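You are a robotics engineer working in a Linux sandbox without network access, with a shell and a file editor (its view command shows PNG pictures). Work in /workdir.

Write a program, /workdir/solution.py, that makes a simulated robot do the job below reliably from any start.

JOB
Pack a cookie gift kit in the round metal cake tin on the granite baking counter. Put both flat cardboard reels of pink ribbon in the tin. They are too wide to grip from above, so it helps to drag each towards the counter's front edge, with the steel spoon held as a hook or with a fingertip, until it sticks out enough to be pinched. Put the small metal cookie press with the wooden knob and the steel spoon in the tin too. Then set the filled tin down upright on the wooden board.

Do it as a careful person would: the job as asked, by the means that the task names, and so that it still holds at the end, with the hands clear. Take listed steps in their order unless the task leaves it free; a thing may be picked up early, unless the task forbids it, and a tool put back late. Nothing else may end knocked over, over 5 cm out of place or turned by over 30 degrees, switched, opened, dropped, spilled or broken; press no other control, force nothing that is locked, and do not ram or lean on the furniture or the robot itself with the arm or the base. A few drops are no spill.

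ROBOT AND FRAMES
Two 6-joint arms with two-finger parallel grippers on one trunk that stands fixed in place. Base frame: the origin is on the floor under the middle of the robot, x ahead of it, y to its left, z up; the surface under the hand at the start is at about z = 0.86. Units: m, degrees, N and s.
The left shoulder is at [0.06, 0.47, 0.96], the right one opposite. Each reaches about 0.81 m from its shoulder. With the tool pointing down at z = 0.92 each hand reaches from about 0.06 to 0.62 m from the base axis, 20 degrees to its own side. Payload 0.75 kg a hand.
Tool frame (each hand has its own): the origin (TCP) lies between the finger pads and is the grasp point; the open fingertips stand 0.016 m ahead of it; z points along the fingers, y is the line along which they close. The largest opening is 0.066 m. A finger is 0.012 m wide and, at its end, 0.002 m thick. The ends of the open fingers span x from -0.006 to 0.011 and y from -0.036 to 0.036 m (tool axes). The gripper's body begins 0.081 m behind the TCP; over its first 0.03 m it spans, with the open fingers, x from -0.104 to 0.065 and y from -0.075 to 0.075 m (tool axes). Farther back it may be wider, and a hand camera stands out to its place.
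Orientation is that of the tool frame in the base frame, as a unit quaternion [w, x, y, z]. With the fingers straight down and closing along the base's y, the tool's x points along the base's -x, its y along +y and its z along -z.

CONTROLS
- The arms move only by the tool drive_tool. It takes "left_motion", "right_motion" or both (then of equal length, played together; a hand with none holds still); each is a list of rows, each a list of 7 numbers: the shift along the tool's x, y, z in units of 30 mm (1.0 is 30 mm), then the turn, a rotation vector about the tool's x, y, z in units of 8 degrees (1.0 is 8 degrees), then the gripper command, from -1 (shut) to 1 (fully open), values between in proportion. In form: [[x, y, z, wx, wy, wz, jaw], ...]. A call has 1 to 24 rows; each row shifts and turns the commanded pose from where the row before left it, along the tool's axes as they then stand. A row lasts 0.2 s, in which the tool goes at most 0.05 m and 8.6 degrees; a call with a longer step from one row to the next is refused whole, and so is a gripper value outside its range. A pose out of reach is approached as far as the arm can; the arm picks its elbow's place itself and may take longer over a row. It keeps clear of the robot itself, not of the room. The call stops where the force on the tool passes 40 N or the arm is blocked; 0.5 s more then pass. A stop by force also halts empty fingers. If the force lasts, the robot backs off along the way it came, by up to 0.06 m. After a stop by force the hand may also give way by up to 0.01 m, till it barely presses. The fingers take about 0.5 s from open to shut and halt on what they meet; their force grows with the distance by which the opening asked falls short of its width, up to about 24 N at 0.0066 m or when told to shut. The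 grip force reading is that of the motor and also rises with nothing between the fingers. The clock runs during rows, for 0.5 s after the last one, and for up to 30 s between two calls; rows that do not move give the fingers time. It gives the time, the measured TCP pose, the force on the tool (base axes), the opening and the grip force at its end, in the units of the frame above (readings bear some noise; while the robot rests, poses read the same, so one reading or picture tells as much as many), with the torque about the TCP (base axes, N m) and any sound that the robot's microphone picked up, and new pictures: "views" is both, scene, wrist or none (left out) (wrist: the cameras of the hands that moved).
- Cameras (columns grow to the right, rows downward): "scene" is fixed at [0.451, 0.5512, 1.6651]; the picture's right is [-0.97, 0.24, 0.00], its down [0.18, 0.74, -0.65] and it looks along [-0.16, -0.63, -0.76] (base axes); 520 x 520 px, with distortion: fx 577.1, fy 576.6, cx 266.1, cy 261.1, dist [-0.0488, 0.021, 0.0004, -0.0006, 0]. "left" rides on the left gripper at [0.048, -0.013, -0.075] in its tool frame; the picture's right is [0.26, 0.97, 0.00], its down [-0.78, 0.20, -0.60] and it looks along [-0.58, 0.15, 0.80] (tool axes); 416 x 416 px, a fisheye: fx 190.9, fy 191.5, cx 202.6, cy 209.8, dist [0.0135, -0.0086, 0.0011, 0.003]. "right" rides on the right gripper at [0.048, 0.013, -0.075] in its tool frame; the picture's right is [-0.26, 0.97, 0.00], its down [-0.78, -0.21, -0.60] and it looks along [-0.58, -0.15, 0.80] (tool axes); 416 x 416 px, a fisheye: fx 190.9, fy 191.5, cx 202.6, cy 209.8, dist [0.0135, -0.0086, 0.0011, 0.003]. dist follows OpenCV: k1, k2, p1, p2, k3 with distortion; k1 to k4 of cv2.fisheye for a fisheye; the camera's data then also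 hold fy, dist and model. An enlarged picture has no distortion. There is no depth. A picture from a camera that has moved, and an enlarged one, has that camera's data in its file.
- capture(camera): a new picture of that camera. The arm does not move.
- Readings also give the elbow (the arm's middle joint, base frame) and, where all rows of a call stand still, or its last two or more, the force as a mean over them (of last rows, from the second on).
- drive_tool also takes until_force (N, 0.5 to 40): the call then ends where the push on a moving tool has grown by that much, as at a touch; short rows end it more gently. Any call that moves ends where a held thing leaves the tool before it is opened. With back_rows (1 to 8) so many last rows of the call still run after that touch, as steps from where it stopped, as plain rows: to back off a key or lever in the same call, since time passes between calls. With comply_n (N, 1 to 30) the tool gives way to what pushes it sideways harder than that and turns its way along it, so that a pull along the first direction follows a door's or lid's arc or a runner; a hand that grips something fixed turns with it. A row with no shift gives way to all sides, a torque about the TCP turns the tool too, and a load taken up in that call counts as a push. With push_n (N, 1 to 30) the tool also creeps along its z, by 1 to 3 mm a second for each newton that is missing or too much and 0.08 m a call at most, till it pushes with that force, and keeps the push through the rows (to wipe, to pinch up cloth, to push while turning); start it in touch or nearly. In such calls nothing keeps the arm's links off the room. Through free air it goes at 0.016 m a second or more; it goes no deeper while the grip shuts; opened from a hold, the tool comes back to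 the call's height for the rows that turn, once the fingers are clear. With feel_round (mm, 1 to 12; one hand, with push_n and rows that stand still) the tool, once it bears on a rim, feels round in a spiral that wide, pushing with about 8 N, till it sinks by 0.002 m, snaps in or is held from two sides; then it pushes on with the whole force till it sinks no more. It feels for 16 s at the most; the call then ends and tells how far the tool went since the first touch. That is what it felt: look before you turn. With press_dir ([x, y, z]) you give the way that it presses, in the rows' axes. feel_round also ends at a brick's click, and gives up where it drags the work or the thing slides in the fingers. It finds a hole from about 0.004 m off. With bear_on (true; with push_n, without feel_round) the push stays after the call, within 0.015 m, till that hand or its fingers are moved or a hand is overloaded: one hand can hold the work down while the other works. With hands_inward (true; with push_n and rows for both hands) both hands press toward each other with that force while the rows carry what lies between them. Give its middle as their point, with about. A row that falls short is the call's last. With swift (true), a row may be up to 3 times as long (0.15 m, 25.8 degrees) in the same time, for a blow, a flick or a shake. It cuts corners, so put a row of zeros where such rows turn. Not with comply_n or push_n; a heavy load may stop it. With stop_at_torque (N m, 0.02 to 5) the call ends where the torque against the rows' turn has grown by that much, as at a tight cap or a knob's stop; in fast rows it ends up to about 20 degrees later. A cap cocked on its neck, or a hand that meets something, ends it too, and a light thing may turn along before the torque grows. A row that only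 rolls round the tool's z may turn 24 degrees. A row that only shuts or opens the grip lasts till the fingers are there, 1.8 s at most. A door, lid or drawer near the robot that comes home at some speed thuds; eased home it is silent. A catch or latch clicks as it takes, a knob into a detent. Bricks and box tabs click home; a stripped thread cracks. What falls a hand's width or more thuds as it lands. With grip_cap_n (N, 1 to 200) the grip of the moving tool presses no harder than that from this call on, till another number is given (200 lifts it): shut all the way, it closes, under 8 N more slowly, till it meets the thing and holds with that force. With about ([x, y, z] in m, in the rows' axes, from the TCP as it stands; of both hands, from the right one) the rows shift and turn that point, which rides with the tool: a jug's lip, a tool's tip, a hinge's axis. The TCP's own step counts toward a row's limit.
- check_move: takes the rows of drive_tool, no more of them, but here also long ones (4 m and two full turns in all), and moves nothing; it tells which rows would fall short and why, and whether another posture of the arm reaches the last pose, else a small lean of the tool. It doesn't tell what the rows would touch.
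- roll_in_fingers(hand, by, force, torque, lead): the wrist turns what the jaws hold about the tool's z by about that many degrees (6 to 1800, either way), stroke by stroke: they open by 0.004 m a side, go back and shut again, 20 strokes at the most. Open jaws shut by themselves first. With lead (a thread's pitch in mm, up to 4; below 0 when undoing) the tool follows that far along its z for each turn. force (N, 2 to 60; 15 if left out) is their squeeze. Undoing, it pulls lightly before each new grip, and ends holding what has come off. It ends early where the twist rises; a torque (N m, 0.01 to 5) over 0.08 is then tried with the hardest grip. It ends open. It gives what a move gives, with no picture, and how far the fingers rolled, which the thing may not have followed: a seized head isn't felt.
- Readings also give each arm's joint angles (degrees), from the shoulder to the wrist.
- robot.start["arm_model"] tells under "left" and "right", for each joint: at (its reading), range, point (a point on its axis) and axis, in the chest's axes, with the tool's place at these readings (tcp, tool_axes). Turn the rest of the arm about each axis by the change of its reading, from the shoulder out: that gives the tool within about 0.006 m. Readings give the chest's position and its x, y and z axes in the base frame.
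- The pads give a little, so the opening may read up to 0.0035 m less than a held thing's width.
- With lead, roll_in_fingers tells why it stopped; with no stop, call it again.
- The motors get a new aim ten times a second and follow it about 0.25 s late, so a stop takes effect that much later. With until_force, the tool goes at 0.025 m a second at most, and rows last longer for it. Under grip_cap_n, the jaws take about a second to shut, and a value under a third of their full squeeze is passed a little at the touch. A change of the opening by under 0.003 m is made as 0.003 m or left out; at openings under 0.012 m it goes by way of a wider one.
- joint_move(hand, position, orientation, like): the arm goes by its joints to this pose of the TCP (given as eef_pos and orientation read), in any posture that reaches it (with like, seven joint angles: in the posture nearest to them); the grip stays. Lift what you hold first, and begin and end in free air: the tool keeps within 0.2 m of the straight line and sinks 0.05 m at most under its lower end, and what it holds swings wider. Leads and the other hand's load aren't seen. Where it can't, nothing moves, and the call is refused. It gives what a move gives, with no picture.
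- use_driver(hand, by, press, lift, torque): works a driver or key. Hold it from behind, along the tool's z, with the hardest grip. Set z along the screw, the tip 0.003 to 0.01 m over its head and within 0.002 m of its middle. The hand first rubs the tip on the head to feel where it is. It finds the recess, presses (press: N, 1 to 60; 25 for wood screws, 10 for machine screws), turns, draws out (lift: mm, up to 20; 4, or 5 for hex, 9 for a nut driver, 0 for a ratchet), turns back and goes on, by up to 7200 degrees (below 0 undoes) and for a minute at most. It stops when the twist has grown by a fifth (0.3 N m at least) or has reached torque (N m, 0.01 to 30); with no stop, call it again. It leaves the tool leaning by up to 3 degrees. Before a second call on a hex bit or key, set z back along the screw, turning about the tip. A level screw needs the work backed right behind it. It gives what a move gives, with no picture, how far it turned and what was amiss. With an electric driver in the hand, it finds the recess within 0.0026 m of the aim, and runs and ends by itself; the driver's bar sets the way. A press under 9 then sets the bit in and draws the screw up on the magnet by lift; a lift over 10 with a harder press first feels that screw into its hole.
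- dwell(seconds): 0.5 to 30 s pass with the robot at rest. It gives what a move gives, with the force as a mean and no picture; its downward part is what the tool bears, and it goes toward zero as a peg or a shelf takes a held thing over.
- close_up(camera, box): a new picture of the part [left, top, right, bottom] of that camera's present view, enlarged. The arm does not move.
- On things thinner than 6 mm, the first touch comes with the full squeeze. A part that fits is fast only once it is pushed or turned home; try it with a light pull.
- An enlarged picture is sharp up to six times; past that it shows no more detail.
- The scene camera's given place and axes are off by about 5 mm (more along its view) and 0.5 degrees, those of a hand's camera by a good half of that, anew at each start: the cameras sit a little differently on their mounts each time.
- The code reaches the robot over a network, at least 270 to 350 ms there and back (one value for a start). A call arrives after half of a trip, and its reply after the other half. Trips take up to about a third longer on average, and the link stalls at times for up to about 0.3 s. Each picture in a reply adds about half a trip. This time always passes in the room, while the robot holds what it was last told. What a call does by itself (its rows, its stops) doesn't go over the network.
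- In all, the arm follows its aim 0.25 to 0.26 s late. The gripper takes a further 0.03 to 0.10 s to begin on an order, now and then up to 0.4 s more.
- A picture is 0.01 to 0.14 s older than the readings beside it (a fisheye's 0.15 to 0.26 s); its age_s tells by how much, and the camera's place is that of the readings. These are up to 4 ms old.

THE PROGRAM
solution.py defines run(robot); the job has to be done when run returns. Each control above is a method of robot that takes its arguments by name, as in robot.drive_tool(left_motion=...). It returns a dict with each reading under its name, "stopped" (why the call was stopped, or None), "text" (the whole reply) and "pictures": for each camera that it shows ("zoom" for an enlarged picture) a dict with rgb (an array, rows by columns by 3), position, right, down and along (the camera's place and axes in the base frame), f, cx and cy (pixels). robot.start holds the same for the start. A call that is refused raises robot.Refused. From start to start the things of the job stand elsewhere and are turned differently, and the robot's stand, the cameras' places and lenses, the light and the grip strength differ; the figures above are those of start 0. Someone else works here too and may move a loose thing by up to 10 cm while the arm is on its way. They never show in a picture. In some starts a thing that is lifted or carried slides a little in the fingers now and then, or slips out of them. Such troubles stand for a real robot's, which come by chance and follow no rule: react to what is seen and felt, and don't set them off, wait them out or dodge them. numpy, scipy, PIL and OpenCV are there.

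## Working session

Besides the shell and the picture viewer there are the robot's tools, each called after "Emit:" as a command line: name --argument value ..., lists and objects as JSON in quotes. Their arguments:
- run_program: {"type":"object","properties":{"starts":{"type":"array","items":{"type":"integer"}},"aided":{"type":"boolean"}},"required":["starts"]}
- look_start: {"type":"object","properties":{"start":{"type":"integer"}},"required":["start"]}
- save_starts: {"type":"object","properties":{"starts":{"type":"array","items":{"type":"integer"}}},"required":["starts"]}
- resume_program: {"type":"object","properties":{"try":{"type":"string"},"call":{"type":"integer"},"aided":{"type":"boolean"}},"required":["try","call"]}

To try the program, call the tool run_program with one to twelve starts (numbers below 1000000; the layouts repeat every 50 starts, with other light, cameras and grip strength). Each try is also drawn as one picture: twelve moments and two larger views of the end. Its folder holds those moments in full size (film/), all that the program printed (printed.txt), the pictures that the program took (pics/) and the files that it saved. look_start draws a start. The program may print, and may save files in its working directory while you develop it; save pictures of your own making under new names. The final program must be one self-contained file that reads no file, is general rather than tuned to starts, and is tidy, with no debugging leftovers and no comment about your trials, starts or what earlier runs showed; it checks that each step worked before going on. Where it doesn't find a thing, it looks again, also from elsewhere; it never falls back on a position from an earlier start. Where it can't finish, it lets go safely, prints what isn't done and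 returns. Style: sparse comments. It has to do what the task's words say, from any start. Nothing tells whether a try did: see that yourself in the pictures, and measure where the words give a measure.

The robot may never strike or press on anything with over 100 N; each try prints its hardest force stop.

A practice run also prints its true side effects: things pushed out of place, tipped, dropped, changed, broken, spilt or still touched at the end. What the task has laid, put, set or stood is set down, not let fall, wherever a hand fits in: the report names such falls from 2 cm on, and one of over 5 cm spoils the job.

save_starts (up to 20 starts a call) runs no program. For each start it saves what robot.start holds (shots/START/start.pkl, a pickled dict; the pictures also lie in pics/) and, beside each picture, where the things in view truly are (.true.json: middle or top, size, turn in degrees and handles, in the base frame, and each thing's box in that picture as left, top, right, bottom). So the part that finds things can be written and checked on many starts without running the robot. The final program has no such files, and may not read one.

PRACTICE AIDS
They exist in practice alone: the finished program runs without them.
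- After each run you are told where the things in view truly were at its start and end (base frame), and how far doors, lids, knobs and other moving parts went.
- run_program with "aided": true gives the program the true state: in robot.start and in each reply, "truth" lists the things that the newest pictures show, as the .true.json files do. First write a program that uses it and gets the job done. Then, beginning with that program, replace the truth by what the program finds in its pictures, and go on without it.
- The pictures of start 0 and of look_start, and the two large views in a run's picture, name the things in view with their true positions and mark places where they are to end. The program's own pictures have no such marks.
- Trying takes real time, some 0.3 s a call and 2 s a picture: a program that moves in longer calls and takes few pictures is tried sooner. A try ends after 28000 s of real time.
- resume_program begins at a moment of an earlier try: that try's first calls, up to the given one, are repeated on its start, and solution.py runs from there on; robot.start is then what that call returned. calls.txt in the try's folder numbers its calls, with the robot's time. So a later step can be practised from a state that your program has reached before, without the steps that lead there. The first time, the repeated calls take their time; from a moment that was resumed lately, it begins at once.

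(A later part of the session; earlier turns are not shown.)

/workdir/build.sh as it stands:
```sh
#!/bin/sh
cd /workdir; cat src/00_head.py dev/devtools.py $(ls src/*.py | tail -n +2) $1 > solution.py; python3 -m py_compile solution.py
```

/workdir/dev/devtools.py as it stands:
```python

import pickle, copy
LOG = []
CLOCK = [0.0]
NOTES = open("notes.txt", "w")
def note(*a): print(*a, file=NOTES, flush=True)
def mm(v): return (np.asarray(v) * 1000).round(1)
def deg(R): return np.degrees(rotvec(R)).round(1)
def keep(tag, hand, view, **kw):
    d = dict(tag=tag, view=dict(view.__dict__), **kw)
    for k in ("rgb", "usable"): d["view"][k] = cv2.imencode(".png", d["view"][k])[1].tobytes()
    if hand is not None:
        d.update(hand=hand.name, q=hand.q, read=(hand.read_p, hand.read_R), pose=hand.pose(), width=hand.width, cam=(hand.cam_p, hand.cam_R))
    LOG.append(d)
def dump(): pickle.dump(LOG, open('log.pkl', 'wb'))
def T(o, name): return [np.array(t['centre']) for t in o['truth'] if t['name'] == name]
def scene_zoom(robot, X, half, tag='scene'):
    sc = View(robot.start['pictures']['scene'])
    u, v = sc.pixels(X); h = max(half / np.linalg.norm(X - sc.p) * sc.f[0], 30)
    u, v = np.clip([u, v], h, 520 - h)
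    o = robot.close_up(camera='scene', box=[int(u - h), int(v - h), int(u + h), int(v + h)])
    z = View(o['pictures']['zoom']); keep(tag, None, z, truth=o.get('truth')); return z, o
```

```bash
cd /workdir && cat src/25_hand.py
```

```text
def finger_corners(width, side):
    """The corners of one finger's sections from the tip backward, in tool axes: (section, corner, xyz)."""
    sections = [(TIP, -0.0012, 0.0082, 0.0, 0.002), (-0.005, -0.009, 0.014, 0.002, 0.014),
                (-0.045, -0.023, 0.026, 0.006, 0.027), (-0.058, -0.027, 0.031, 0.007, 0.029),
                (-0.081, -0.018, 0.024, 0.008, 0.030)]
    return np.array([[(x, side * (width / 2 + y), z) for x, y in ((x0, y0), (x1, y0), (x1, y1), (x0, y1))]
                     for z, x0, x1, y0, y1 in sections])


@functools.lru_cache(maxsize=None)
def gripper_balls(millimetres):
    """Balls that outline the gripper at an opening: rows of x, y, z and radius in tool axes."""
    balls = []
    for side in (-1, 1):
        corners = finger_corners(millimetres / 1000, side)
        for a, b in zip(corners, corners[1:]):
            for t in np.arange(0, 1, 0.008 / (a[0, 2] - b[0, 2])):
                balls += [(*corner, 0.0) for corner in a + t * (b - a)]
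    for x, y in itertools.product(np.linspace(-0.094, 0.055, 11), np.linspace(-0.065, 0.065, 10)):
        on_side = abs(y) > 0.06 or not -0.09 < x < 0.05
        balls += [(x, y, z, 0.01) for z in ((-0.091, -0.11, -0.13) if on_side else (-0.091,))]
    balls += [(0.05, y, -0.08, 0.018) for y in (-0.013, 0.013)] + [(0, 0, z, 0.05) for z in (-0.15, -0.18, -0.21)]
    return np.array(balls)


def cylinder_points(centre, axis, radius, height):
    across = np.linalg.svd([axis])[2][1:]
    ring = radius * AROUND[::max(int(0.6 / radius), 1), :2] @ across
    return np.vstack([centre + ring + h * np.asarray(axis) for h in (-height / 2, 0, height / 2)])


class Hand:
    """One arm. Poses passed in and out are true ones, in the frame of the counter's map."""
    # How far each joint trails its command while it turns up or down (degrees).
    TRAIL = np.array([[0.12, 0.68, 0.38, 0.15, 0.05, 0.2], [-0.08, -1.25, -0.42, -0.15, -0.25, -0.1]])
    # The outline of an open finger as its camera sees it.
    OUTLINE = [((-0.0211, 0.0383, -0.04), (-0.0011, 0.0329, TIP), 14),
               ((-0.0011, 0.0329, TIP), (0.0082, 0.0329, TIP), 8),
               ((0.0082, 0.0349, TIP), (0.012, 0.0469, -0.005), 12)]

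    def __init__(self, robot, name, counter):
        start = robot.start
        self.robot, self.name, self.counter = robot, name, counter
        self.side = 1 if name == "left" else -1
        self.chain = Chain(start["arm_model"][name], np.array(start["chest position"]), start["chest axes"])
        self.read(start)
        self.aim_p, self.aim_R = self.read_p, self.read_R
        self.jaw = 1.0
        self.rising, self.trim = np.ones(6, bool), np.zeros(6)
        self.stopped = None
        self.load = self.put_back = None
        view = View(start["pictures"][name])
        self.cam_p = np.array([0.0483, -0.0128 * self.side, -0.075])
        self.cam_R = self.read_R.T @ view.R
        self.fixes = []
        self.offsets = np.zeros(9)
        self.rest_p, self.rest_R = np.zeros(3), np.eye(3)
        self.open_views = [view]
        self.calibrate()

    def read(self, reply):
        w, x, y, z = reply[self.name + "_orientation"]
        self.read_p = np.array(reply[self.name + "_eef_pos"], float)
        self.read_R = Rotation.from_quat([x, y, z, w]).as_matrix()
        self.q = np.array(reply[self.name + "_joint angles"], float)[Chain.JOINTS]
        self.width = reply[self.name + "_grip_width"]
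        self.squeeze = reply[self.name + "_gripper_force"]
        self.force = np.array(reply[self.name + "_force"], float)

    def calibrate(self):
        """Find where the camera sits on the hand, from the outline of the open fingers."""
        view = self.open_views[0]
        grey = blur(log_grey(np.mean([v.rgb for v in self.open_views], 0)), 0.7)
        points, along, sides = [], [], []
        for side, (a, b, n) in itertools.product((-1, 1), self.OUTLINE):
            a, b = np.multiply(a, [1, side, 1]), np.multiply(b, [1, side, 1])
            points += [a + (b - a) * (k + 0.8) / (n + 0.6) for k in range(n)]
            along += [0.01 * (b - a)] * n
            sides += [side] * n
        points, along, sides = np.array(points), np.array(along), np.array(sides)

        def contrast(cam, gap):
            c = points - cam[..., None, :]
            uv = view.pixels_local(c @ self.cam_R)
            e = unit(view.pixels_local((c + along) @ self.cam_R) - uv)
            out = gap * sides[:, None] * np.stack([e[..., 1], -e[..., 0]], -1)
            a, b = (map_coordinates(grey, np.moveaxis(u[..., ::-1], -1, 0), order=1) for u in (uv + out, uv - out))
            return np.tanh(2 * (a - b)).mean(-1) + 0.3 * (a - b).mean(-1)

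        steps = np.arange(-10, 10.1, 1.25) * 1e-3
        tries = [0.0483, -0.0128 * self.side, -0.075] + np.array(list(itertools.product(steps, steps, steps)))
        best = tries[contrast(tries, 2.0).argmax()] * 1e3
        self.cam_p = 1e-3 * minimize(lambda c: -contrast(c * 1e-3, 1.2), best, method="Nelder-Mead", options={
            "xatol": 0.05, "fatol": 1e-3, "initial_simplex": best + np.vstack([np.zeros(3), np.eye(3)])}).x
        note(self.name, "camera", mm(self.cam_p), contrast(self.cam_p, 1.2))  #DEV
        if self.fixes:
            self._learn()

    def _error(self, q, offsets):
        p0, R0 = self.chain.forward(q)
        p1, R1 = self.chain.forward(q + offsets[:6])
        return p1 - p0 + offsets[6:], R1 @ R0.T

    def pose(self):
        dp, dR = self._error(self.q, self.offsets)
        return self.read_p + dp + self.rest_p, self.rest_R @ dR @ self.read_R

    def as_read(self, p, R):
        q = self.chain.inverse(p, R)
        dp, dR = self._error(self.q if q is None else q - self.offsets[:6], self.offsets)
        return p - dp - self.rest_p, dR.T @ self.rest_R.T @ R

    def _learn(self):
        """Fit joint offsets to the camera poses found so far, and keep what is left over at the last one."""
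        prior = np.array([2.0] * 6 + [0.008] * 3)
        scale = np.array([0.0015] * 3 + [0.008] * 3)
        A, b = [np.diag(1 / prior)], [np.zeros(9)]
        for q, read_p, read_R, cam_p, cam_R in self.fixes[-24:]:
            R = cam_R @ self.cam_R.T
            p = cam_p - R @ self.cam_p
            dp, dR = self._error(q, self.offsets)
            J = np.zeros((6, 9))
            for i, e in enumerate(np.eye(9) * prior * 0.01):
                dp1, dR1 = self._error(q, self.offsets + e)
                J[:, i] = np.r_[dp1 - dp, cv2.Rodrigues(dR1 @ dR.T)[0].ravel()] / e[i]
            A.append(J / scale[:, None])
            b.append((np.r_[p - read_p - dp, rotvec(R @ (dR @ read_R).T)] + J @ self.offsets) / scale)
        self.offsets = np.linalg.lstsq(np.vstack(A), np.concatenate(b), rcond=None)[0]
        dp, dR = self._error(q, self.offsets)
        self.rest_p, self.rest_R = p - read_p - dp, R @ (dR @ read_R).T

    def _hide_fingers(self, view, cam_R):
        for side in (-1, 1):
            corners = finger_corners(self.width, side)
            for a, b in zip(corners, corners[1:]):
                for t in (0, 0.25, 0.5, 0.75):
                    piece = np.vstack([a + t * (b - a), a + (t + 0.25) * (b - a)])
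                    uv = view.pixels_local((piece - self.cam_p) @ cam_R)
                    cv2.fillConvexPoly(view.usable, cv2.convexHull(np.clip(uv, -5e3, 5e3).astype(np.int32)), 0)
        if self.load is not None and np.median(np.ptp(self.load, axis=0)) < 0.14:
            uv = view.pixels_local((np.vstack([self.load + [0, y, 0] for y in (-0.008, 0.008)]) - self.cam_p) @ cam_R)
            cv2.fillConvexPoly(view.usable, cv2.convexHull(uv.astype(np.int32)), 0)
        view.usable = cv2.erode(view.usable, np.ones((5, 5)))

    def look(self):
        """A picture from the hand at rest; where it shows enough granite, it also corrects the hand's pose."""
        reply = self.drive([[0.0] * 6 + [self.jaw]] * 2, views="wrist")
        view = View(reply["pictures"].get(self.name) or self.robot.capture(camera=self.name)["pictures"][self.name])
        p, R = self.pose()
        before = p, R  #DEV
        view.p, view.R = p + R @ self.cam_p, R @ self.cam_R
        self._hide_fingers(view, self.cam_R)
        view.located = self.counter.locate(view, 14 if len(self.fixes) > 1 else 40) or self.counter.locate(view, 55)
        view.adapt()
        if view.located:
            self.fixes.append((self.q, self.read_p, self.read_R, view.p, view.R))
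            self._learn()
        p, R = self.pose()  #DEV
        note(self.name, "look", len(LOG), view.located, "pos", p.round(4), "surprise", mm(p - before[0]), deg(R @ before[1].T), "hidden", mm(p - self.read_p), deg(R @ self.read_R.T))  #DEV
        keep("look", self, view, truth=reply.get("truth"))  #DEV
        return view

    def drive(self, rows, **options):
        for i in range(0, len(rows), 24):
            reply = self.robot.drive_tool(**{self.name + "_motion": rows[i:i + 24]}, **options)
            self.read(reply)
            self.stopped = reply["stopped"]
            if self.stopped or "short" in reply["text"]:
                note(self.name, "STOPPED", self.stopped, self.force, self.width, [(k, v) for k, v in reply.items() if not k.startswith(("left_", "right_", "chest", "text", "truth", "pictures"))])  #DEV
                self.stopped = self.stopped or "fell short"
                self.aim_p, self.aim_R = self.chain.forward(self.q + self._trail() * ("measured" not in self.stopped))
                self.trim = np.zeros(6)
                break
        return reply

    def between(self, start, end, step):
        """Poses along a straight line, rolling the way round that the last joint allows."""
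        (p0, R0), (p1, R1) = start, end
        swing = np.cross(R0[:, 2], R1[:, 2])
        size = np.degrees(np.arctan2(np.linalg.norm(swing), R0[:, 2] @ R1[:, 2]))
        axis = unit(swing + 1e-12)
        roll = angle_about(R1[:, 2], turn(axis, size) @ R0[:, 0], R1[:, 0])

        def poses(n):
            return [(p0 + t * (p1 - p0), turn(axis, t * size) @ R0 @ turn(UP, t * roll))
                    for t in np.arange(1, n + 1) / n]

        if abs(roll) > 20:
            joints = [self.chain.inverse(*pose) for pose in [start] + poses(8)]
            if np.abs(np.diff([q[5] for q in joints if q is not None])).max(initial=0) > 180:
                roll -= np.sign(roll) * 360
        return poses(int(np.ceil(max(np.linalg.norm(p1 - p0) / step, np.hypot(size, roll) / min(7.0, 300 * step), 1))))

    def _trail(self):
        return np.where(self.rising, *self.TRAIL)

    def rows_through(self, poses, step):
        """Rows that lead each joint by its friction."""
        rows, here, held = [], (self.read_p, self.read_R), self.q
        for pose in poses:
            there = self.as_read(np.asarray(pose[0], float), pose[1])
            for p, R in self.between(here, there, step):
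                q = self.chain.inverse(p, R)
                if q is not None:
                    moving = np.abs(q - held) > 0.08
                    self.rising, held = np.where(moving, q > held, self.rising), np.where(moving, q, held)
                    p, R = self.chain.forward(q + self._trail() + self.trim)
                spin = rotvec(self.aim_R.T @ R)
                n = int(np.ceil(max(np.linalg.norm(p - self.aim_p) / 0.048, np.degrees(np.linalg.norm(spin)) / 8.4, 1)))
                shift = (p - self.aim_p) / n
                for _ in range(n):
                    rows.append([float(v) for v in (*self.aim_R.T @ shift / 0.03, *np.degrees(spin) / n / 8, self.jaw)])
                    self.aim_p, self.aim_R = self.aim_p + shift, self.aim_R @ cv2.Rodrigues(spin / n)[0]
            rows.append([0.0] * 6 + [self.jaw])
            here = there
        return rows[:-1]

    def follow(self, poses, step=0.03, **options):
        """Drive through the poses. On a long reach friction alone can pass for a push: go on while the arm gets on."""
        stalls = 0
        for _ in range(15):
            start = self.pose()
            corners = [start[0]] + [p for p, _ in poses]
            self.drive(self.rows_through(poses, step), **options)
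            p, R = self.pose()
            note(self.name, "move", np.round(poses[-1][0], 4), "err", mm(p - poses[-1][0]), deg(R @ poses[-1][1].T), "F", self.force, "w", self.width, self.squeeze)  #DEV
            if not self.stopped:
                return
            if "left the tool" in self.stopped:
                raise Trouble("the %s hand has lost its load" % self.name)
            detours = [distance(a, p) + distance(p, b) - distance(a, b) for a, b in zip(corners, corners[1:])]
            poses, step = poses[int(np.argmin(detours)):], min(step, 0.015)
            if len(poses) == 1 and distance(p, poses[0][0]) < 0.008 and degrees_between(R, poses[0][1]) < 4:
                return
            stalls += distance(p, start[0]) < 0.003 and degrees_between(R, start[1]) < 2
            by_friction = "force" in self.stopped and self.q[2] < 70
            if options or stalls > 2 or not (by_friction or self.stopped == "fell short"):
                break
        raise Trouble("the %s arm stopped: %s" % (self.name, self.stopped))

    def touch_down(self, p, R):
        """Lower the fingertips till they rest on what is under them, at about this pose."""
        for depth in (-0.001, 0.002, 0.005, 0.008):
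            self.follow([(p - depth * UP, R)], 0.006)
            if self.force[2] > 10 or self.pose()[0][2] < p[2] + 0.003:
                return

    def feel_sag(self):
        """In free air: take what the joints now trail beyond their friction as the sag to make up for."""
        aim = self.chain.inverse(self.aim_p, self.aim_R)
        if aim is not None:
            self.trim = aim - self.q - self._trail()
        if aim is None or np.abs(self.trim).max() > 2.5:
            note(self.name, "RESYNC", self.trim)  #DEV
            self.aim_p, self.aim_R = self.chain.forward(self.q + self._trail())
            self.trim = np.zeros(6)

    def reach(self, p, R, step=0.02, within=0.002, tries=3):
        """Go to a pose in free air, and work off what is left."""
        for _ in range(tries):
            self.follow([(p, R)], step)
            self.feel_sag()
            now_p, now_R = self.pose()
            if distance(now_p, p) < within and degrees_between(now_R, R) < 700 * within:
                break

    def joints(self, p, R):
        """What the joints would read at a pose, or None out of reach."""
        q = self.chain.inverse(p - self.offsets[6:] - self.rest_p, self.rest_R.T @ R)
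        return None if q is None else q - self.offsets[:6]

    def at_ease(self, p, R, spare=10):
        """Whether the arm reaches a pose with enough to spare for corrections."""
        return self.chain.margin(self.joints(p, R)) > spare

    def gap(self, obstacles, p, R, opening=None, load=None):
        """The least distance of arm, gripper and load from the obstacles; -1 out of reach."""
        q = self.joints(p, R)
        if self.chain.margin(q) < 5:
            return -1.0
        balls = gripper_balls(int(1000 * (self.width if opening is None else opening)))
        forearm = np.linspace(p + R @ self.chain.to_wrist, self.chain.elbow_at(q), 8)
        load = np.zeros((0, 3)) if load is None else load
        gaps = obstacles.gaps(np.vstack([p + balls[:, :3] @ R.T, forearm, p + load @ R.T]))
        return float((gaps - np.r_[balls[:, 3], np.full(8, 0.05), np.zeros(len(load))]).min())

    def room(self, obstacles, poses, opening, load=None):
        gap = 1.0
        for p, R in poses:
            gap = min(gap, self.gap(obstacles, p, R, opening, load))
            if gap < -0.012:
                break
        return gap

    def route_gap(self, obstacles, poses, least):
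        gap, before = 1.0, self.joints(*poses[0])
        for start, end in zip(poses, poses[1:]):
            for p, R in self.between(start, end, 0.02):
                q = self.joints(p, R)
                if self.chain.margin(q) < 1 and distance(p, poses[0][0]) < 0.025:
                    continue
                if self.chain.margin(q) < 1 or (before is not None and np.abs(q - before).max() > 40):
                    return -1.0
                before = q
                if self.chain.margin(q) > 5:
                    gap = min(gap, self.gap(obstacles, p, R, load=self.load))
                if gap < least:
                    return gap
        return gap

    def aside(self, pose, rise, back):
        """The pose raised, and drawn back toward the shoulder."""
        return pose[0] + rise * UP + back * unit(at(self.chain.shoulder - pose[0], 0)), pose[1]

    def travel(self, obstacles, p, R, step=0.035):
        """Go to a pose through free air, by way of raised poses where the straight way is not clear."""
        start, end = self.pose(), (np.asarray(p, float), R)
        ends = [self.gap(obstacles, *pose, load=self.load) for pose in (start, end)]
        wanted = min([0.03 if self.load is None else 0.018] + [gap - 0.003 for gap in ends if gap > -1])

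        ways = [[]]
        for rise, back in itertools.product((0.02, 0.045, 0.08, 0.13), (0.0, 0.05, 0.12)):
            a, b = self.aside(start, rise, back), self.aside(end, rise, back)
            ways += [[a], [b], [a, b]]
        for y, (rise, back) in itertools.product((0.12, 0.25), ((0.0, 0.0), (0.06, 0.03), (0.12, 0.08))):
            middle = np.array([0.27, y * self.side, 1.08]), DOWN
            ways.append([self.aside(start, rise, back), middle, self.aside(end, rise, back)])
        best, least = None, min(wanted, 0.004)
        for way in ways:
            gap = self.route_gap(obstacles, [start, *way, end], least)
            if gap >= least:
                best, least = way, gap + 0.002
                if gap >= wanted:
                    break
        if best is None:
            raise Trouble("no clear way for the %s arm" % self.name)
        self.follow([*best, end], step)
        self.feel_sag()

    def set_jaws(self, opening, rows=1):
        jaws = np.linspace(self.jaw, np.clip(2 * opening / MAX_OPEN - 1, -1, 1), rows + 1)[1:]
        self.jaw = float(jaws[-1])
        for _ in range(3):
            self.drive([[0.0] * 6 + [float(jaw)] for jaw in jaws])
            if not self.stopped:
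                break
            jaws = jaws[-1:]
        note(self.name, "jaws", opening, "w", self.width, self.squeeze, "pos", self.pose()[0].round(4), "F", self.force)  #DEV
```

```bash
cd /workdir && sed -n 1,330p src/40_steps.py
```

```text
# ---------------------------------------------------------------- the job

def raised(pose, by):
    return pose[0] + by * UP, pose[1]


def backed(pose, by):
    return pose[0] - by * pose[1][:, 2], pose[1]


def tip_at(point, R):
    return point - R @ FINGERTIP, R


def upper_normal(R):
    return R[:, 1] * np.sign(R[2, 1])


def facing(hand, xy, spread, step=15):
    """Headings round the one in which the arm reaches out to a place, the most natural first."""
    ahead = 0.7 * bearing(xy - hand.chain.shoulder[:2])
    return [ahead + d for d in sorted(range(-spread, spread + 1, step), key=abs)]


class Job(Scene):
    OVERHANG = 0.024
    HELD = np.array([0.004, 0.0, 0.037])
    SAG = 7

    def close_on(self, hand, pose, opening, before):
        hand.set_jaws(opening)
        hand.reach(*before)
        hand.follow([pose], 0.008)
        hand.set_jaws(0)

    def take(self, hand, pose, points, *moving):
        """Count the points as the hand's load; if the step fails, it goes back to this pose."""
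        def put_back():
            self.move(hand, *raised(pose, 0.03), *moving)
            hand.follow([pose], 0.006)

        hand.load, hand.put_back = (points - pose[0]) @ pose[1], put_back

    def let_go(self, hand, pose, opening, rise=0.075):
        hand.load = None
        hand.set_jaws(opening, 3)
        hand.follow([raised(pose, rise)], 0.012)
        hand.set_jaws(MAX_OPEN)

    def withdraw(self, hand):
        """Set down whatever is still held, and get the hand clear."""
        put_back, hand.put_back = hand.put_back, None
        if hand.load is not None and hand.width > 0.0003:
            if put_back:
                put_back()
            else:
                p, R = hand.pose()
                with contextlib.suppress(Trouble):
                    hand.follow([(p + (TOP - (p + hand.load @ R.T)[:, 2].min()) * UP, R)], 0.006, until_force=12)
        hand.load, pose = None, hand.pose()
        if pose[0][2] < TOP + 0.11:
            hand.set_jaws(hand.width + 0.018, 2)
            pose = backed(pose, 0.035 * (pose[1][2, 2] > -0.6))
            ways = [hand.aside(pose, TOP + 0.11 - pose[0][2], back) for back in (0, 0.015, 0.03, 0.06)]
            hand.follow([pose, next((way for way in ways if hand.at_ease(*way)), ways[-1])], 0.012)
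        hand.set_jaws(MAX_OPEN)

    def check_hold(self, hand, name, least, most):
        if not least < hand.width < most or hand.squeeze < 10:
            raise Trouble("the %s is not in the fingers" % name)

    def over_tin(self, hand, plan):
        """Bring the load to the first pose of a plan that is made for the tin as it stands then."""
        for _ in range(4):
            poses = plan()
            if poses is None:
                raise Trouble("no room in the tin")
            xy = self.tin.xy
            self.go(hand, *poses[0])
            try:
                self.confirm(hand, self.tin)
                return [(p + at(self.tin.xy - xy, 0), R) for p, R in poses]
            except Moved:
                self.find_again(hand, self.tin)
        raise Trouble("the tin keeps moving")

    def floor_spots(self, radius):
        """Places on the tin's floor, and the room round a disc of this radius at each."""
        rings = [r * AROUND[::n, :2] for r, n in ((0, 360), (0.015, 40), (0.028, 15), (0.036, 12), (0.044, 10))]
        spots = self.tin.xy + np.vstack(rings)
        points = np.c_[spots, np.full(len(spots), self.level(self.tin.xy) + 0.005)]
        return spots, Obstacles(self.prisms(self.board, self.spoon)).gaps(points) - radius

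    def counter_spots(self, radius, *without):
        """Places on the counter, and the room round a disc of this radius at each."""
        points = Grid(0.3, 0.56, -0.34, 0.12, 0.01).points(TOP + 0.005).reshape(-1, 3)
        gaps = self.obstacles(*without, counter=False).gaps(points)
        return points[:, :2], np.minimum(gaps, points[:, 0] - self.edge(points[:, 1])) - radius

    # ---- reels

    def overhang(self, xy):
        return self.edge(xy[1]) + REEL_R - xy[0]

    def pinch_pose(self, xy, R):
        """The pose that has the lower finger just under an overhanging reel and clear of the counter."""
        rim = at(xy, TOP) - REEL_R * unit(at(R[:, 2], 0))
        depth = min((self.edge(rim[1]) - rim[0] - 0.005) / R[0, 2], 0.024)
        return rim + R @ ([0, 0, depth] - FINGERTIP) + 0.024 * upper_normal(R), R

    def pinch_room(self, reel, xy, R):
        pose = self.pinch_pose(xy, R)
        if not self.right.at_ease(*pose):
            return -1
        return self.right.room(self.obstacles(reel, counter=False), (pose, backed(pose, 0.04)), 0.064)

    def pinch_frame(self, reel, xy, lean=66):
        frames = [tool_frame(yaw, lean, -90) for yaw in (0, -10, 10, -20, 20, -30)]
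        return choose(frames, lambda R: self.pinch_room(reel, xy, R), 0.012, 0.002)

    def slide_gap(self, obstacles, path):
        """How close a reel comes to other things along a path, not counting how close it lies at the start."""
        points = np.vstack([np.linspace(a, b, 12) for a, b in zip(path, path[1:])])
        gaps = obstacles.gaps(np.c_[points, np.full(len(points), self.level(path[0]) + 0.004)]) - REEL_R
        gone = np.linalg.norm(points - path[0], axis=1)
        return float((gaps + np.maximum(0.008 - gaps[0] - 0.2 * gone, 0)).min())

    def way_to_edge(self, reel):
        """The cost and path of the best slide that leaves the reel where it can be pinched."""
        obstacles, best = self.obstacles(reel, counter=False), (np.inf, None)
        for y in reel.xy[1] + np.arange(-0.2, 0.201, 0.02):
            goal = np.array([self.edge(y) + REEL_R - self.OVERHANG, y])
            R = self.pinch_frame(reel, goal)
            if R is None:
                continue
            awkward = 12 * max(0.012 - self.pinch_room(reel, goal, R), 0) + 0.1 * abs(R[1, 2])
            corners = [[]] + [[np.array([max(reel.xy[0] + dx, self.edge(y) + 0.03), y])] for dx in (0, -0.03, 0.03)]
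            for corner in corners:
                path = [reel.xy, *corner, goal]
                cost = np.linalg.norm(np.diff(path, axis=0), axis=1).sum() + 0.02 * len(corner) + awkward
                cost += 25 * max(0.01 - self.slide_gap(obstacles, path), 0)
                best = min(best, (cost, path), key=lambda b: b[0])
        return best

    def fingertip_frame(self, reel, path):
        hand, obstacles, top = self.right, self.obstacles(reel), self.level(reel.xy) + REEL_H

        def room(R):
            ends = [tip_at(at(xy, top), R) for xy in path]
            over = [raised(ends[0], 0.06), raised(ends[-1], 0.06)]
            return hand.room(obstacles, ends + over, 0) if all(hand.at_ease(*pose) for pose in over) else -1

        frames = [tool_frame(yaw, lean, roll) for lean in (0, 12, 24, 35) for roll in (0, -90)
                  for yaw in ((0, 30, -30, 60) if lean == 0 else facing(hand, reel.xy, 40, 20))]
        return choose(frames, room, 0.01, 0.003)

    def under_fingertip(self, reel):
        """Whether the reel still lies where it was; in the hand's shadow, only its colour may show."""
        xy = reel.xy
        if reel in self.observe(self.right):
            return apart(reel.xy, xy) < 0.012
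        rgb, _, seen = self.view.colours(at(xy, self.level(xy) + REEL_H) + 0.024 * AROUND[:, None])
        return (hues(rgb[seen])[0] > 0.12).sum() > 0.8 * seen.sum()

    def slide(self, reel, path):
        """Drag a reel along a path with the tip of the shut fingers pressed on it."""
        hand, top = self.right, self.level(reel.xy) + REEL_H
        behind = np.array([0.0 if self.in_tin(reel.xy) else 0.01, 0])
        R = self.fingertip_frame(reel, [xy + behind for xy in path])
        if R is None:
            raise Trouble("no room for a fingertip on the reel")

        def tip(xy, height):
            return tip_at(at(xy + behind, top + height), R)

        self.go(hand, *tip(reel.xy, 0.06))
        self.confirm(hand, reel)
        hand.set_jaws(0)
        start = reel.xy
        hand.reach(*tip(start, 0.009))
        hand.follow([tip(start, -0.004)], 0.006)
        if self.in_tin(start) or self.under_fingertip(reel):
            hand.follow([tip(xy + start - reel.xy, -0.004) for xy in (reel.xy, *path[1:])], 0.008)
        else: note("NOT UNDER THE FINGERTIP")  #DEV
        here = hand.pose()
        reel.xy, reel.sure = (here[0] + here[1] @ FINGERTIP)[:2] - behind, 0
        hand.follow([raised(here, 0.012), raised(here, 0.06)], 0.012)
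        hand.set_jaws(MAX_OPEN)
        if reel not in self.observe(hand):
            self.find_again(hand, reel)

    def pinch(self, reel):
        hand = self.right
        R = self.pinch_frame(reel, reel.xy)
        self.go(hand, *raised(backed(self.pinch_pose(reel.xy, R), 0.05), 0.045))
        self.confirm(hand, reel, 0.005)
        pose = self.pinch_pose(reel.xy, R)
        self.close_on(hand, pose, 0.064, backed(pose, 0.03))
        self.check_hold(hand, "reel", 0.015, 0.04)
        self.reels.remove(reel)
        hand.load, hand.put_back = cylinder_points(self.HELD, [0, 1, 0], REEL_R, REEL_H), self.lay_aside
        ways = [(pose[0] + [inward, 0, 0.05], R) for inward in (0.06, 0.04, 0.02, 0)]
        obstacles = self.obstacles()
        inward = next((way for way in ways if hand.gap(obstacles, *way, load=hand.load) > 0.015), ways[-1])
        hand.follow([raised(pose, 0.045), inward], 0.012)

    def held_reel(self, view):
        hand = self.right
        self.check_hold(hand, "reel", 0.015, 0.03)
        middle = find_held_reel(view, hand)
        note("held", None if middle is None else mm(middle))  #DEV
        if middle is None:
            raise Trouble("the reel is not in the fingers")
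        hand.load = cylinder_points(middle, [0, 1, 0], REEL_R, REEL_H)
        return middle

    def lay_poses(self, held, xy, yaw, lean):
        """Over the rim; the held reel touching the floor; the lower finger having let it down; up again."""
        R0, R1, ahead = tool_frame(yaw, 30, -90), tool_frame(yaw, lean, -90), heading(yaw)
        foot = at(xy, self.level(xy)) + REEL_R * ahead
        touch = foot - R0 @ (held + [0, 0, REEL_R]) + REEL_H / 2 * upper_normal(R0), R0
        clear = tip_at(foot - 0.076 * ahead + 0.018 * UP + MAX_OPEN / 2 * upper_normal(R1), R1)
        return [raised(touch, 0.08), touch, clear, raised(clear, 0.07)]

    def plan_lay(self, held, spots, rooms):
        hand, obstacles = self.right, self.obstacles(counter=False)
        load = cylinder_points(held, [0, 1, 0], REEL_R, REEL_H)

        def room(option):
            poses = self.lay_poses(held, spots[option[0]], *option[1:])
            gap = min(rooms[option[0]], hand.room(obstacles, poses[2:], MAX_OPEN))
            return gap if gap < -0.008 else min(gap, hand.room(obstacles, poses[:2], MAX_OPEN, load))

        options = [(i, yaw, lean) for i in np.argsort(-rooms)[:20]
                   for yaw in facing(hand, spots[i], 75) for lean in (30, 20, 10)]
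        best = choose(options, room, 0.012, -0.008)
        note("lay", best, best and mm(room(best)))  #DEV
        return best and self.lay_poses(held, spots[best[0]], *best[1:])

    def let_down(self, touch, clear, away):
        """Stand the held reel on its far edge, and let it down along the lower finger."""
        hand = self.right
        hand.reach(*raised(touch, 0.07))
        hand.reach(*raised(touch, 0.012), 0.012)
        hand.follow([touch], 0.006)
        self.check_hold(hand, "reel", 0.015, 0.035)
        hand.load = None
        hand.set_jaws(MAX_OPEN, 6)
        hand.follow([clear], 0.004)
        hand.follow([away], 0.015)

    def lay_aside(self):
        poses = self.plan_lay(self.HELD, *self.counter_spots(REEL_R))
        if poses is None:
            raise Trouble("no room on the counter")
        self.move(self.right, *poses[0])
        self.let_down(*poses[1:])

    def lay_in_tin(self):
        hand = self.right
        held = self.held_reel(hand.look())
        _, touch, clear, away = self.over_tin(hand, lambda: self.plan_lay(held, *self.floor_spots(REEL_R)))
        slid = touch[1] @ (self.held_reel(self.view) - held)
        self.let_down((touch[0] - slid, touch[1]), clear, away)
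        reel = Thing(touch[0] + touch[1] @ (held + [0, 0, REEL_R]) - REEL_R * unit(at(touch[1][:, 2], 0)), 0)
        self.reels.append(reel)
        self.find_again(hand, reel)

    def make_room(self, radius):
        """Slide the reels in the tin to its wall, side by side, till a disc of this radius fits on the floor."""
        packed = [reel for reel in self.reels if self.in_tin(reel.xy)]
        across = heading(bearing(self.tin.xy - self.right.chain.shoulder[:2]) + 90)[:2]
        for reel in 2 * sorted(packed, key=lambda reel: apart(reel.xy, self.tin.xy)):
            if self.floor_spots(radius)[1].max() > 0.007:
                return
            obstacles = self.obstacles(reel, self.board, counter=False)

            def cost(path):
                beside = [abs(apart(path[1], other.xy) - 2 * REEL_R - 0.002) for other in packed if other is not reel]
                place = min(beside, default=-abs((path[1] - self.tin.xy) @ across))
                return place + 0.2 * apart(*path) + 10 * max(-0.002 - self.slide_gap(obstacles, path), 0)

            paths = sorted(([reel.xy, self.tin.xy + (TIN_INSIDE - REEL_R) * way] for way in AROUND[::4, :2]), key=cost)
            path = next((path for path in paths[:15] if self.fingertip_frame(reel, path) is not None), None)
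            if path and apart(*path) > 0.005:
                self.slide(reel, path)

    def pack_reel(self):
        ways = [(self.way_to_edge(reel), reel) for reel in self.reels if not self.in_tin(reel.xy)]
        (_, path), reel = min(ways, key=lambda way: way[0][0])
        note("slide", path and np.round(path, 4).tolist(), mm(self.overhang(reel.xy)))  #DEV
        if self.overhang(reel.xy) < 0.018 or self.pinch_frame(reel, reel.xy) is None:
            if path is None:
                raise Trouble("no way to the edge for a reel")
            return self.slide(reel, path)
        self.make_room(REEL_R)
        if self.plan_lay(self.HELD, *self.floor_spots(REEL_R)) is None:
            if not self.bring_tin_near():
                raise Trouble("no room in the tin")
        else:
            self.pinch(reel)
            self.lay_in_tin()

    # ---- cookie press

    def knob_pose(self, xy, R):
        return tip_at(at(xy, self.support(xy) + 0.027) + 0.009 * R[:, 2], R)

    def plan_press_down(self, hand, lean, stacked):
        """Poses over and on the roomiest place of the tin's floor or, if allowed, on a reel."""
        obstacles = self.obstacles(self.press, self.board, counter=False)
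        spots, rooms = self.floor_spots(PRESS_R)
        places = [(spots[i], rooms[i]) for i in np.argsort(-rooms)[:8]]
        if stacked:
            places += [(0.8 * reel.xy + 0.2 * self.tin.xy, 0.003) for reel in self.reels if self.in_tin(reel.xy)]

        def room(option):
            (xy, spare), yaw = option
            pose = self.knob_pose(xy, tool_frame(yaw, lean))
            return min(spare + 0.002, hand.room(obstacles, (pose, raised(pose, 0.078)), 0.04))

        enough = np.inf if stacked else min(rooms.max(), 0.008) + 0.001
        best = choose(itertools.product(places, facing(hand, self.tin.xy, 135)), room, enough, 0.004)
        note("press down", hand.name, lean, mm(rooms.max()), best, best and mm(room(best)))  #DEV
        if best:
            pose = self.knob_pose(best[0][0], tool_frame(best[1], lean))
            return [raised(pose, 0.078), pose]
```

```bash
cd /workdir && sed -n 330,800p src/40_steps.py
```

```text
    def plan_press(self, stacked):
        obstacles = self.obstacles(self.press)
        options = [(20, lean) for lean in (0, 10, 18)] + [(10, lean) for lean in (0, 10, 18, 26, 34)]
        for (spare, lean), hand in itertools.product(options, self.hands):
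            def room(R):
                pose = self.knob_pose(self.press.xy, R)
                poses = pose, backed(pose, 0.06), raised(pose, 0.03)
                return hand.room(obstacles, poses, 0.044) if hand.at_ease(*poses[2], spare) else -1

            R = choose([tool_frame(yaw, lean) for yaw in facing(hand, self.press.xy, 90)], room, 0.012, 0.006)
            if R is not None and self.plan_press_down(hand, lean, stacked):
                return hand, lean, R

    def pack_press(self):
        self.make_room(PRESS_R)
        press, plan = self.press, self.plan_press(self.floor_spots(PRESS_R)[1].max() < 0.003)
        if plan is None and self.bring_tin_near():
            return
        plan = plan or self.plan_press(True)
        if plan is None:
            raise Trouble("the press is out of reach")
        hand, lean, R = plan
        note("press", hand.name, lean)  #DEV
        self.go(hand, *backed(self.knob_pose(press.xy, R), 0.06))
        self.confirm(hand, press)
        pose = self.knob_pose(press.xy, R)
        self.close_on(hand, pose, 0.044, backed(pose, 0.03))
        self.check_hold(hand, "press", 0.01, 0.027)
        self.take(hand, pose, cylinder_points(at(press.xy, self.support(press.xy) + STAR_H / 2), UP, PRESS_R, STAR_H))
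        self.press = None
        hand.follow([raised(pose, 0.03)], 0.01)
        hand.look()  #DEV
        _, down = self.over_tin(hand, lambda: self.plan_press_down(hand, lean, False)
                                or self.plan_press_down(hand, lean, True))
        self.check_hold(hand, "press", 0.01, 0.027)
        hand.reach(*raised(down, 0.068))
        hand.reach(*raised(down, 0.028), 0.012)
        hand.follow([raised(down, -0.001)], 0.006)
        self.let_go(hand, down, 0.04)
        self.press = Thing(down[0] + down[1] @ (FINGERTIP - 0.009 * UP), 0)
        self.find_again(hand, self.press)

    # ---- spoon

    def spoon_pose(self, grip, middle, frame):
        """The tool's pose for a grip (place along the handle, lean, roll) on a spoon whose x axis runs to its bowl."""
        along, lean, roll = grip
        return tip_at(middle + frame @ [along, 0, -0.003], frame @ tool_frame(0, lean, roll))

    def spoon_rests(self):
        """Ways for the spoon to lie, with its handle on the rim and its bowl on the floor or a reel."""
        wall = Obstacles([prism(self.tin.xy, 2, TIN_R, hollow=True)])
        rests, outline, floor = [], spoon_outline(), self.level(self.tin.xy)
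        for yaw, aside, inside in itertools.product(range(0, 360, 10), (0, -0.015, 0.015, -0.03, 0.03), (0.16, 0.148)):
            rim = at(self.tin.xy, floor + TIN_H - TIN_FLOOR + 0.002)
            rim += turn(UP, yaw) @ [-np.sqrt(TIN_R ** 2 - aside ** 2), aside, 0]
            bowl = rim + (inside - BOWL_L / 2) * heading(yaw)
            under = [reel for reel in self.reels if apart(reel.xy, bowl) < 0.018]
            drop = rim[2] - 0.003 - floor - REEL_H * len(under)
            frame = turn(UP, yaw) @ turn([0, 1, 0], np.degrees(np.arcsin(drop / inside)))
            middle = rim + frame[:, 0] * (inside - SPOON_L / 2)
            points = middle + outline @ frame.T
            things = Obstacles(self.prisms(self.tin, self.board, self.spoon, *under) + [prism(self.tin.xy, 0)])
            rests.append((min(things.gaps(points).min(), wall.gaps(points[:12]).min()), middle, frame))
        return sorted(rests, key=lambda rest: -min(rest[0], 0.008) - 0.002 * rest[2][1, 0])

    def plan_spoon_down(self, hand, grip, rests, spare):
        obstacles = self.obstacles(self.spoon, self.board, counter=False)

        def room(rest):
            pose = self.spoon_pose(grip, *rest[1:])
            poses = pose, raised(pose, 0.075)
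            return min(rest[0] + 0.003, hand.room(obstacles, poses, 0.022)) if hand.at_ease(*poses[1], spare) else -1

        best = choose(rests[:70], room, 0.008, 0.002)
        if best:
            note("spoon down", hand.name, grip, mm(best[0]), mm(room(best)), best[2][:, 0].round(2))  #DEV
            pose = self.spoon_pose(grip, *best[1:])
            return [raised(pose, 0.075), pose, best[1:]]

    def spoon_pick(self, grip):
        spoon = self.spoon
        return self.spoon_pose(grip, at(spoon.xy, self.ground(spoon.xy) + 0.003), turn(UP, spoon.yaw))

    def plan_spoon(self, leans, spare):
        rests, under = self.spoon_rests(), [self.board] * self.on_board(self.spoon.xy)
        obstacles = self.obstacles(self.spoon, *under, counter=False)
        for lean, hand, along, roll in itertools.product(leans, self.hands[::-1], (0, -0.02, 0.018), (0, 180)):
            grip = along, lean, roll
            pose = self.spoon_pick(grip)
            if not hand.at_ease(*raised(pose, 0.025), spare):
                continue
            clear = hand.room(obstacles, (pose, backed(pose, 0.08)), 0.026) > 0.005
            if clear and self.plan_spoon_down(hand, grip, rests, spare):
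                return hand, grip, spare

    def pack_spoon(self):
        leans = 0, 12, -12, 22, -22, 32, -32
        spoon, plan = self.spoon, self.plan_spoon(leans[:5], 22)
        if plan is None and self.bring_tin_near():
            return
        plan = plan or self.plan_spoon(leans, 15) or self.plan_spoon(leans, 9)
        if plan is None:
            raise Trouble("the spoon is out of reach")
        hand, grip, spare = plan
        note("spoon", hand.name, grip, spare)  #DEV
        self.go(hand, *backed(self.spoon_pick(grip), 0.08))
        self.confirm(hand, spoon, 0.012)
        pose = self.spoon_pick(grip)
        hand.set_jaws(0.026)
        hand.reach(*backed(pose, 0.017))
        hand.touch_down(*pose)
        hand.set_jaws(0)
        self.take(hand, pose, at(spoon.xy, self.ground(spoon.xy) + 0.003) + spoon_outline() @ turn(UP, spoon.yaw).T)
        self.check_hold(hand, "spoon", 0.002, 0.014)
        self.spoon, self.spoon_taken = None, True
        hand.follow([raised(pose, 0.025)], 0.008)
        hand.look()  #DEV
        _, down, rest = self.over_tin(hand, lambda: self.plan_spoon_down(hand, grip, self.spoon_rests(), spare)
                                      or self.plan_spoon_down(hand, grip, self.spoon_rests(), 5))
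        hand.reach(*raised(down, 0.065))
        hand.reach(*raised(down, 0.012), 0.012)
        hand.follow([raised(down, 0.001)], 0.006)
        self.check_hold(hand, "spoon", 0.002, 0.014)
        self.let_go(hand, down, 0.022)
        self.spoon = Thing(rest[0], 0, bearing(rest[1][:, 0]))
        for height in (0.25, 0.31):
            self.look_down_on(hand, self.spoon, height)
            seen = find_spoon_in_tin(self.view, self.tin_foot())
            if seen:
                self.spoon = seen[0]
                return
        raise Trouble("the spoon does not show in the tin")

    # ---- tin

    def wall_pose(self, grip, xy, turned=0.0, tilt=0.0):
        """The tool's pose for a grip (bearing on the rim, way along it, lean) on the tin's wall."""
        side, way, lean = grip
        outward = heading(side + turned)
        point = at(xy, self.ground(xy) + TIN_H - RIM_OVER_TIP) + (TIN_R - 0.003) * outward
        return tip_at(point, turn(np.cross(UP, outward), tilt) @ tool_frame(side + turned + way, lean))

    def carry_poses(self, grip, goal, turned):
        """The tin sags in the fingers, so the hand tilts it up by as much."""
        height = max(self.ground(self.tin.xy), self.ground(goal)) + 0.024
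        return [raised(self.wall_pose(grip, xy, angle, self.SAG), height - self.ground(xy))
                for xy, angle in ((self.tin.xy, 0), (goal, turned))]

    def plan_carry(self, hand, goals):
        """A grip on the tin's wall, a goal and a turn of the tin on the way there."""
        near, far = self.obstacles(self.tin), self.obstacles(self.tin, self.board, *self.contents(), counter=False)
        toward = bearing(hand.chain.shoulder[:2] - self.tin.xy)
        sticks_out = np.zeros((0, 3))
        if self.spoon in self.contents():
            sticks_out = at(self.spoon.xy, self.level(self.tin.xy) + 0.07) - SPOON_L / 2 * heading([self.spoon.yaw])
        grips = []
        for lean, off, way in itertools.product((0, 15, -15, 25), sorted(range(-90, 91, 15), key=abs), (90, -90)):
            grip = toward + off, way, lean
            pose = self.wall_pose(grip, self.tin.xy)
            if hand.at_ease(*raised(pose, 0.04)) and hand.room(near, (pose, raised(pose, 0.06)), 0.024) > 0.002:
                grips.append((grip, (sticks_out - pose[0]) @ pose[1]))

        def room(option):
            (grip, load), goal, turned = option
            pose, way = self.wall_pose(grip, goal, turned), self.carry_poses(grip, goal, turned)
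            gap = min(hand.room(far, (pose, *way), 0.024, load), hand.gap(far, *raised(pose, 0.06), 0.024))
            return gap if gap < 0.006 or hand.route_gap(far, way, -0.5) > -0.5 else -1

        for goal in goals:
            plan = choose(itertools.product(grips[:24], [goal], (0, 30, -30, 60, -60, 90, -90)), room, 0.025, 0.008)
            if plan:
                return plan[0][0], goal, plan[2]

    def carry_tin(self, hand, grip, goal, turned):
        note("carry", hand.name, grip, goal, turned)  #DEV
        tin, planned = self.tin, self.tin.xy
        self.find_again(hand, tin)
        if apart(planned, tin.xy) > 0.012:
            raise Moved("the tin has moved")
        self.go(hand, *raised(self.wall_pose(grip, tin.xy), 0.06))
        self.confirm_wall(hand)
        pose = self.wall_pose(grip, tin.xy)
        self.close_on(hand, pose, 0.024, raised(pose, 0.045))
        self.check_hold(hand, "tin", 0.0003, 0.008)
        up = self.carry_poses(grip, goal, turned)[0]
        hand.load = (cylinder_points(self.tin_foot() + TIN_H / 2 * UP, UP, TIN_R, TIN_H) - pose[0]) @ pose[1]
        hand.put_back = lambda: hand.follow([up, pose], 0.008)
        hand.reach(*up, 0.008, 0.004, 2)
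        view, (p, R) = hand.look(), hand.pose()
        grip = grip[0], grip[1] - find_swing(view, p + R @ FINGERTIP, heading(grip[0])), grip[2]
        over, down = self.carry_poses(grip, goal, turned)[1], self.wall_pose(grip, goal, turned)
        hand.reach(*over, 0.015)
        self.check_hold(hand, "tin", 0.0003, 0.008)
        foot = at(goal, self.ground(goal) + (over[0] - down[0])[2])
        if self.on_board(goal) and board_shows(hand.look(), self.board, foot) is False:
            raise Trouble("the board has moved")
        hand.trim[:] = 0
        hand.follow([raised(down, -0.001)], 0.005)
        self.let_go(hand, down, 0.024, 0.06)
        self.shift_tin(goal, turned)
        tin.sure = 0
        self.find_again(hand, tin)

    def confirm_wall(self, hand):
        xy = self.tin.xy
        self.observe(hand)
        if apart(xy, self.tin.xy) > 0.008:
            raise Moved("the tin has moved")

    def bring_tin_near(self):
        """Move the tin to where both hands reach it better. Returns whether there was such a place."""
        obstacles = self.obstacles(self.tin, *self.contents(), counter=False)
        spots, rooms = self.counter_spots(TIN_R, self.tin, *self.contents())

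        def stretch(xy):
            return max(apart(xy, hand.chain.shoulder) for hand in self.hands) + 0.1 * apart(xy, self.tin.xy)

        def clear(xy):
            gaps = obstacles.gaps(np.linspace(at(self.tin.xy, TOP + 0.02), at(xy, TOP + 0.02), 12)) - TIN_R
            return gaps.min() > min(gaps[0] - 0.002, 0.01)

        goals = [xy for xy in sorted(spots[rooms > 0.02], key=stretch)
                 if stretch(xy) < stretch(self.tin.xy) - 0.015 and clear(xy)]
        for hand in self.hands:
            plan = self.plan_carry(hand, goals[:12])
            if plan:
                self.carry_tin(hand, *plan)
                return True
        return False

    def board_axis(self):
        return heading(self.board.yaw)[:2] * np.sign(heading(self.board.yaw)[0])

    def see_board(self, hand):
        """Find the board again or, where the tin covers it, look at its near end."""
        if not self.on_board(self.tin.xy, -TIN_R):
            self.find_again(hand, self.board)
            return
        self.look_down_on(hand, Thing(self.board.xy - 0.13 * self.board_axis()), 0.23)
        if board_shows(self.view, self.board, self.tin_foot()) is False:
            raise Trouble("the board does not show under the tin")

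    def set_tin_on_board(self):
        self.see_board(self.left)
        along = self.board_axis()
        spots = [self.board.xy + a * along + b * along[::-1] * [-1, 1]
                 for b in (0, -0.01, 0.01) for a in (-0.016, -0.024)]
        rim = TIN_R * AROUND[::10] + [0, 0, TOP + TIN_H]
        goals = sorted(spots, key=lambda xy: -min(self.clutter.gaps(rim + at(xy, 0)).min(), 0.015))
        note("goals", np.round(goals[:3], 3).tolist(), [mm(self.clutter.gaps(rim + at(xy, 0)).min()) for xy in goals])  #DEV
        for hand in self.hands[::-1]:
            plan = self.plan_carry(hand, goals[:3])
            if plan:
                self.carry_tin(hand, *plan)
                self.see_board(hand)
                return
        if not self.bring_tin_near():
            raise Trouble("the tin cannot be carried to the board")

    # ---- the whole

    def open_steps(self):
        """What is left to do, in order: its name, and the step unless the thing for it is missing."""
        steps = []
        loose = [reel for reel in self.reels if not self.in_tin(reel.xy)]
        if loose or len(self.reels) < 2:
            steps.append(("both reels in the tin", loose and self.pack_reel))
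        for name, thing, step in (("press", self.press, self.pack_press), ("spoon", self.spoon, self.pack_spoon)):
            if thing not in self.contents():
                steps.append(("the %s in the tin" % name, thing and step))
        if not (self.tin and self.on_board(self.tin.xy, 0.045)):
            steps.append(("the tin on the board", self.tin and self.board and self.set_tin_on_board))
        return steps

    def attempt(self, action, hand):
        for _ in range(3):
            try:
                return action(hand)
            except (Trouble, self.robot.Refused) as trouble:
                print(trouble)

    def get_clear(self):
        for hand in self.hands:
            self.attempt(self.withdraw, hand)

    def work(self):
        """Take the open steps in order; after a mishap, or while a thing is missing, look everything over anew."""
        failures, known = collections.Counter(), False
        for _ in range(50):
            name = "a look round"
            try:
                if not known:
                    self.survey()
                    known = True
                name, step = next((s for s in self.open_steps() if s[1] and failures[s[0]] < 5), (None, None))
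                if step is None:
                    return
                note("=====", name)  #DEV
                step()
                known = self.complete()
            except Moved as news:
                print(news)
                note("MOVED", news)  #DEV
            except Exception as trouble:
                print("%s: %s" % (name, trouble))
                note("TROUBLE", trouble)  #DEV
                if not isinstance(trouble, Trouble): import traceback; traceback.print_exc(file=NOTES); print("CRASH")  #DEV
                failures[name] += 1
                known = False
                self.get_clear()
                if failures["a look round"] > 2:
                    return


def run(robot):
    job = Job(robot)
    job.work()
    job.get_clear()
    for hand in job.hands:
        job.attempt(job.park, hand)
    left = [name for name, _ in job.open_steps()]
    print("Not done: " + "; ".join(left) if left else "Done.")
    dump()  #DEV
```

```bash
cd /workdir && cp solution.py final_v1.py && ./build.sh && cat dev/n.sh
```

```text
#!/bin/sh
# usage: n.sh RUN [from] [to] : notes without routine moves
grep -n "" /workdir/runs/$1/notes.txt | sed -n "${2:-1},${3:-9999}p" | grep -v " move \| jaws " | sed 's/np.float64//g; s/np.int64//g; s/array//g; s/ hidden.*//; s/  */ /g' | cut -c1-${W:-210}
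```

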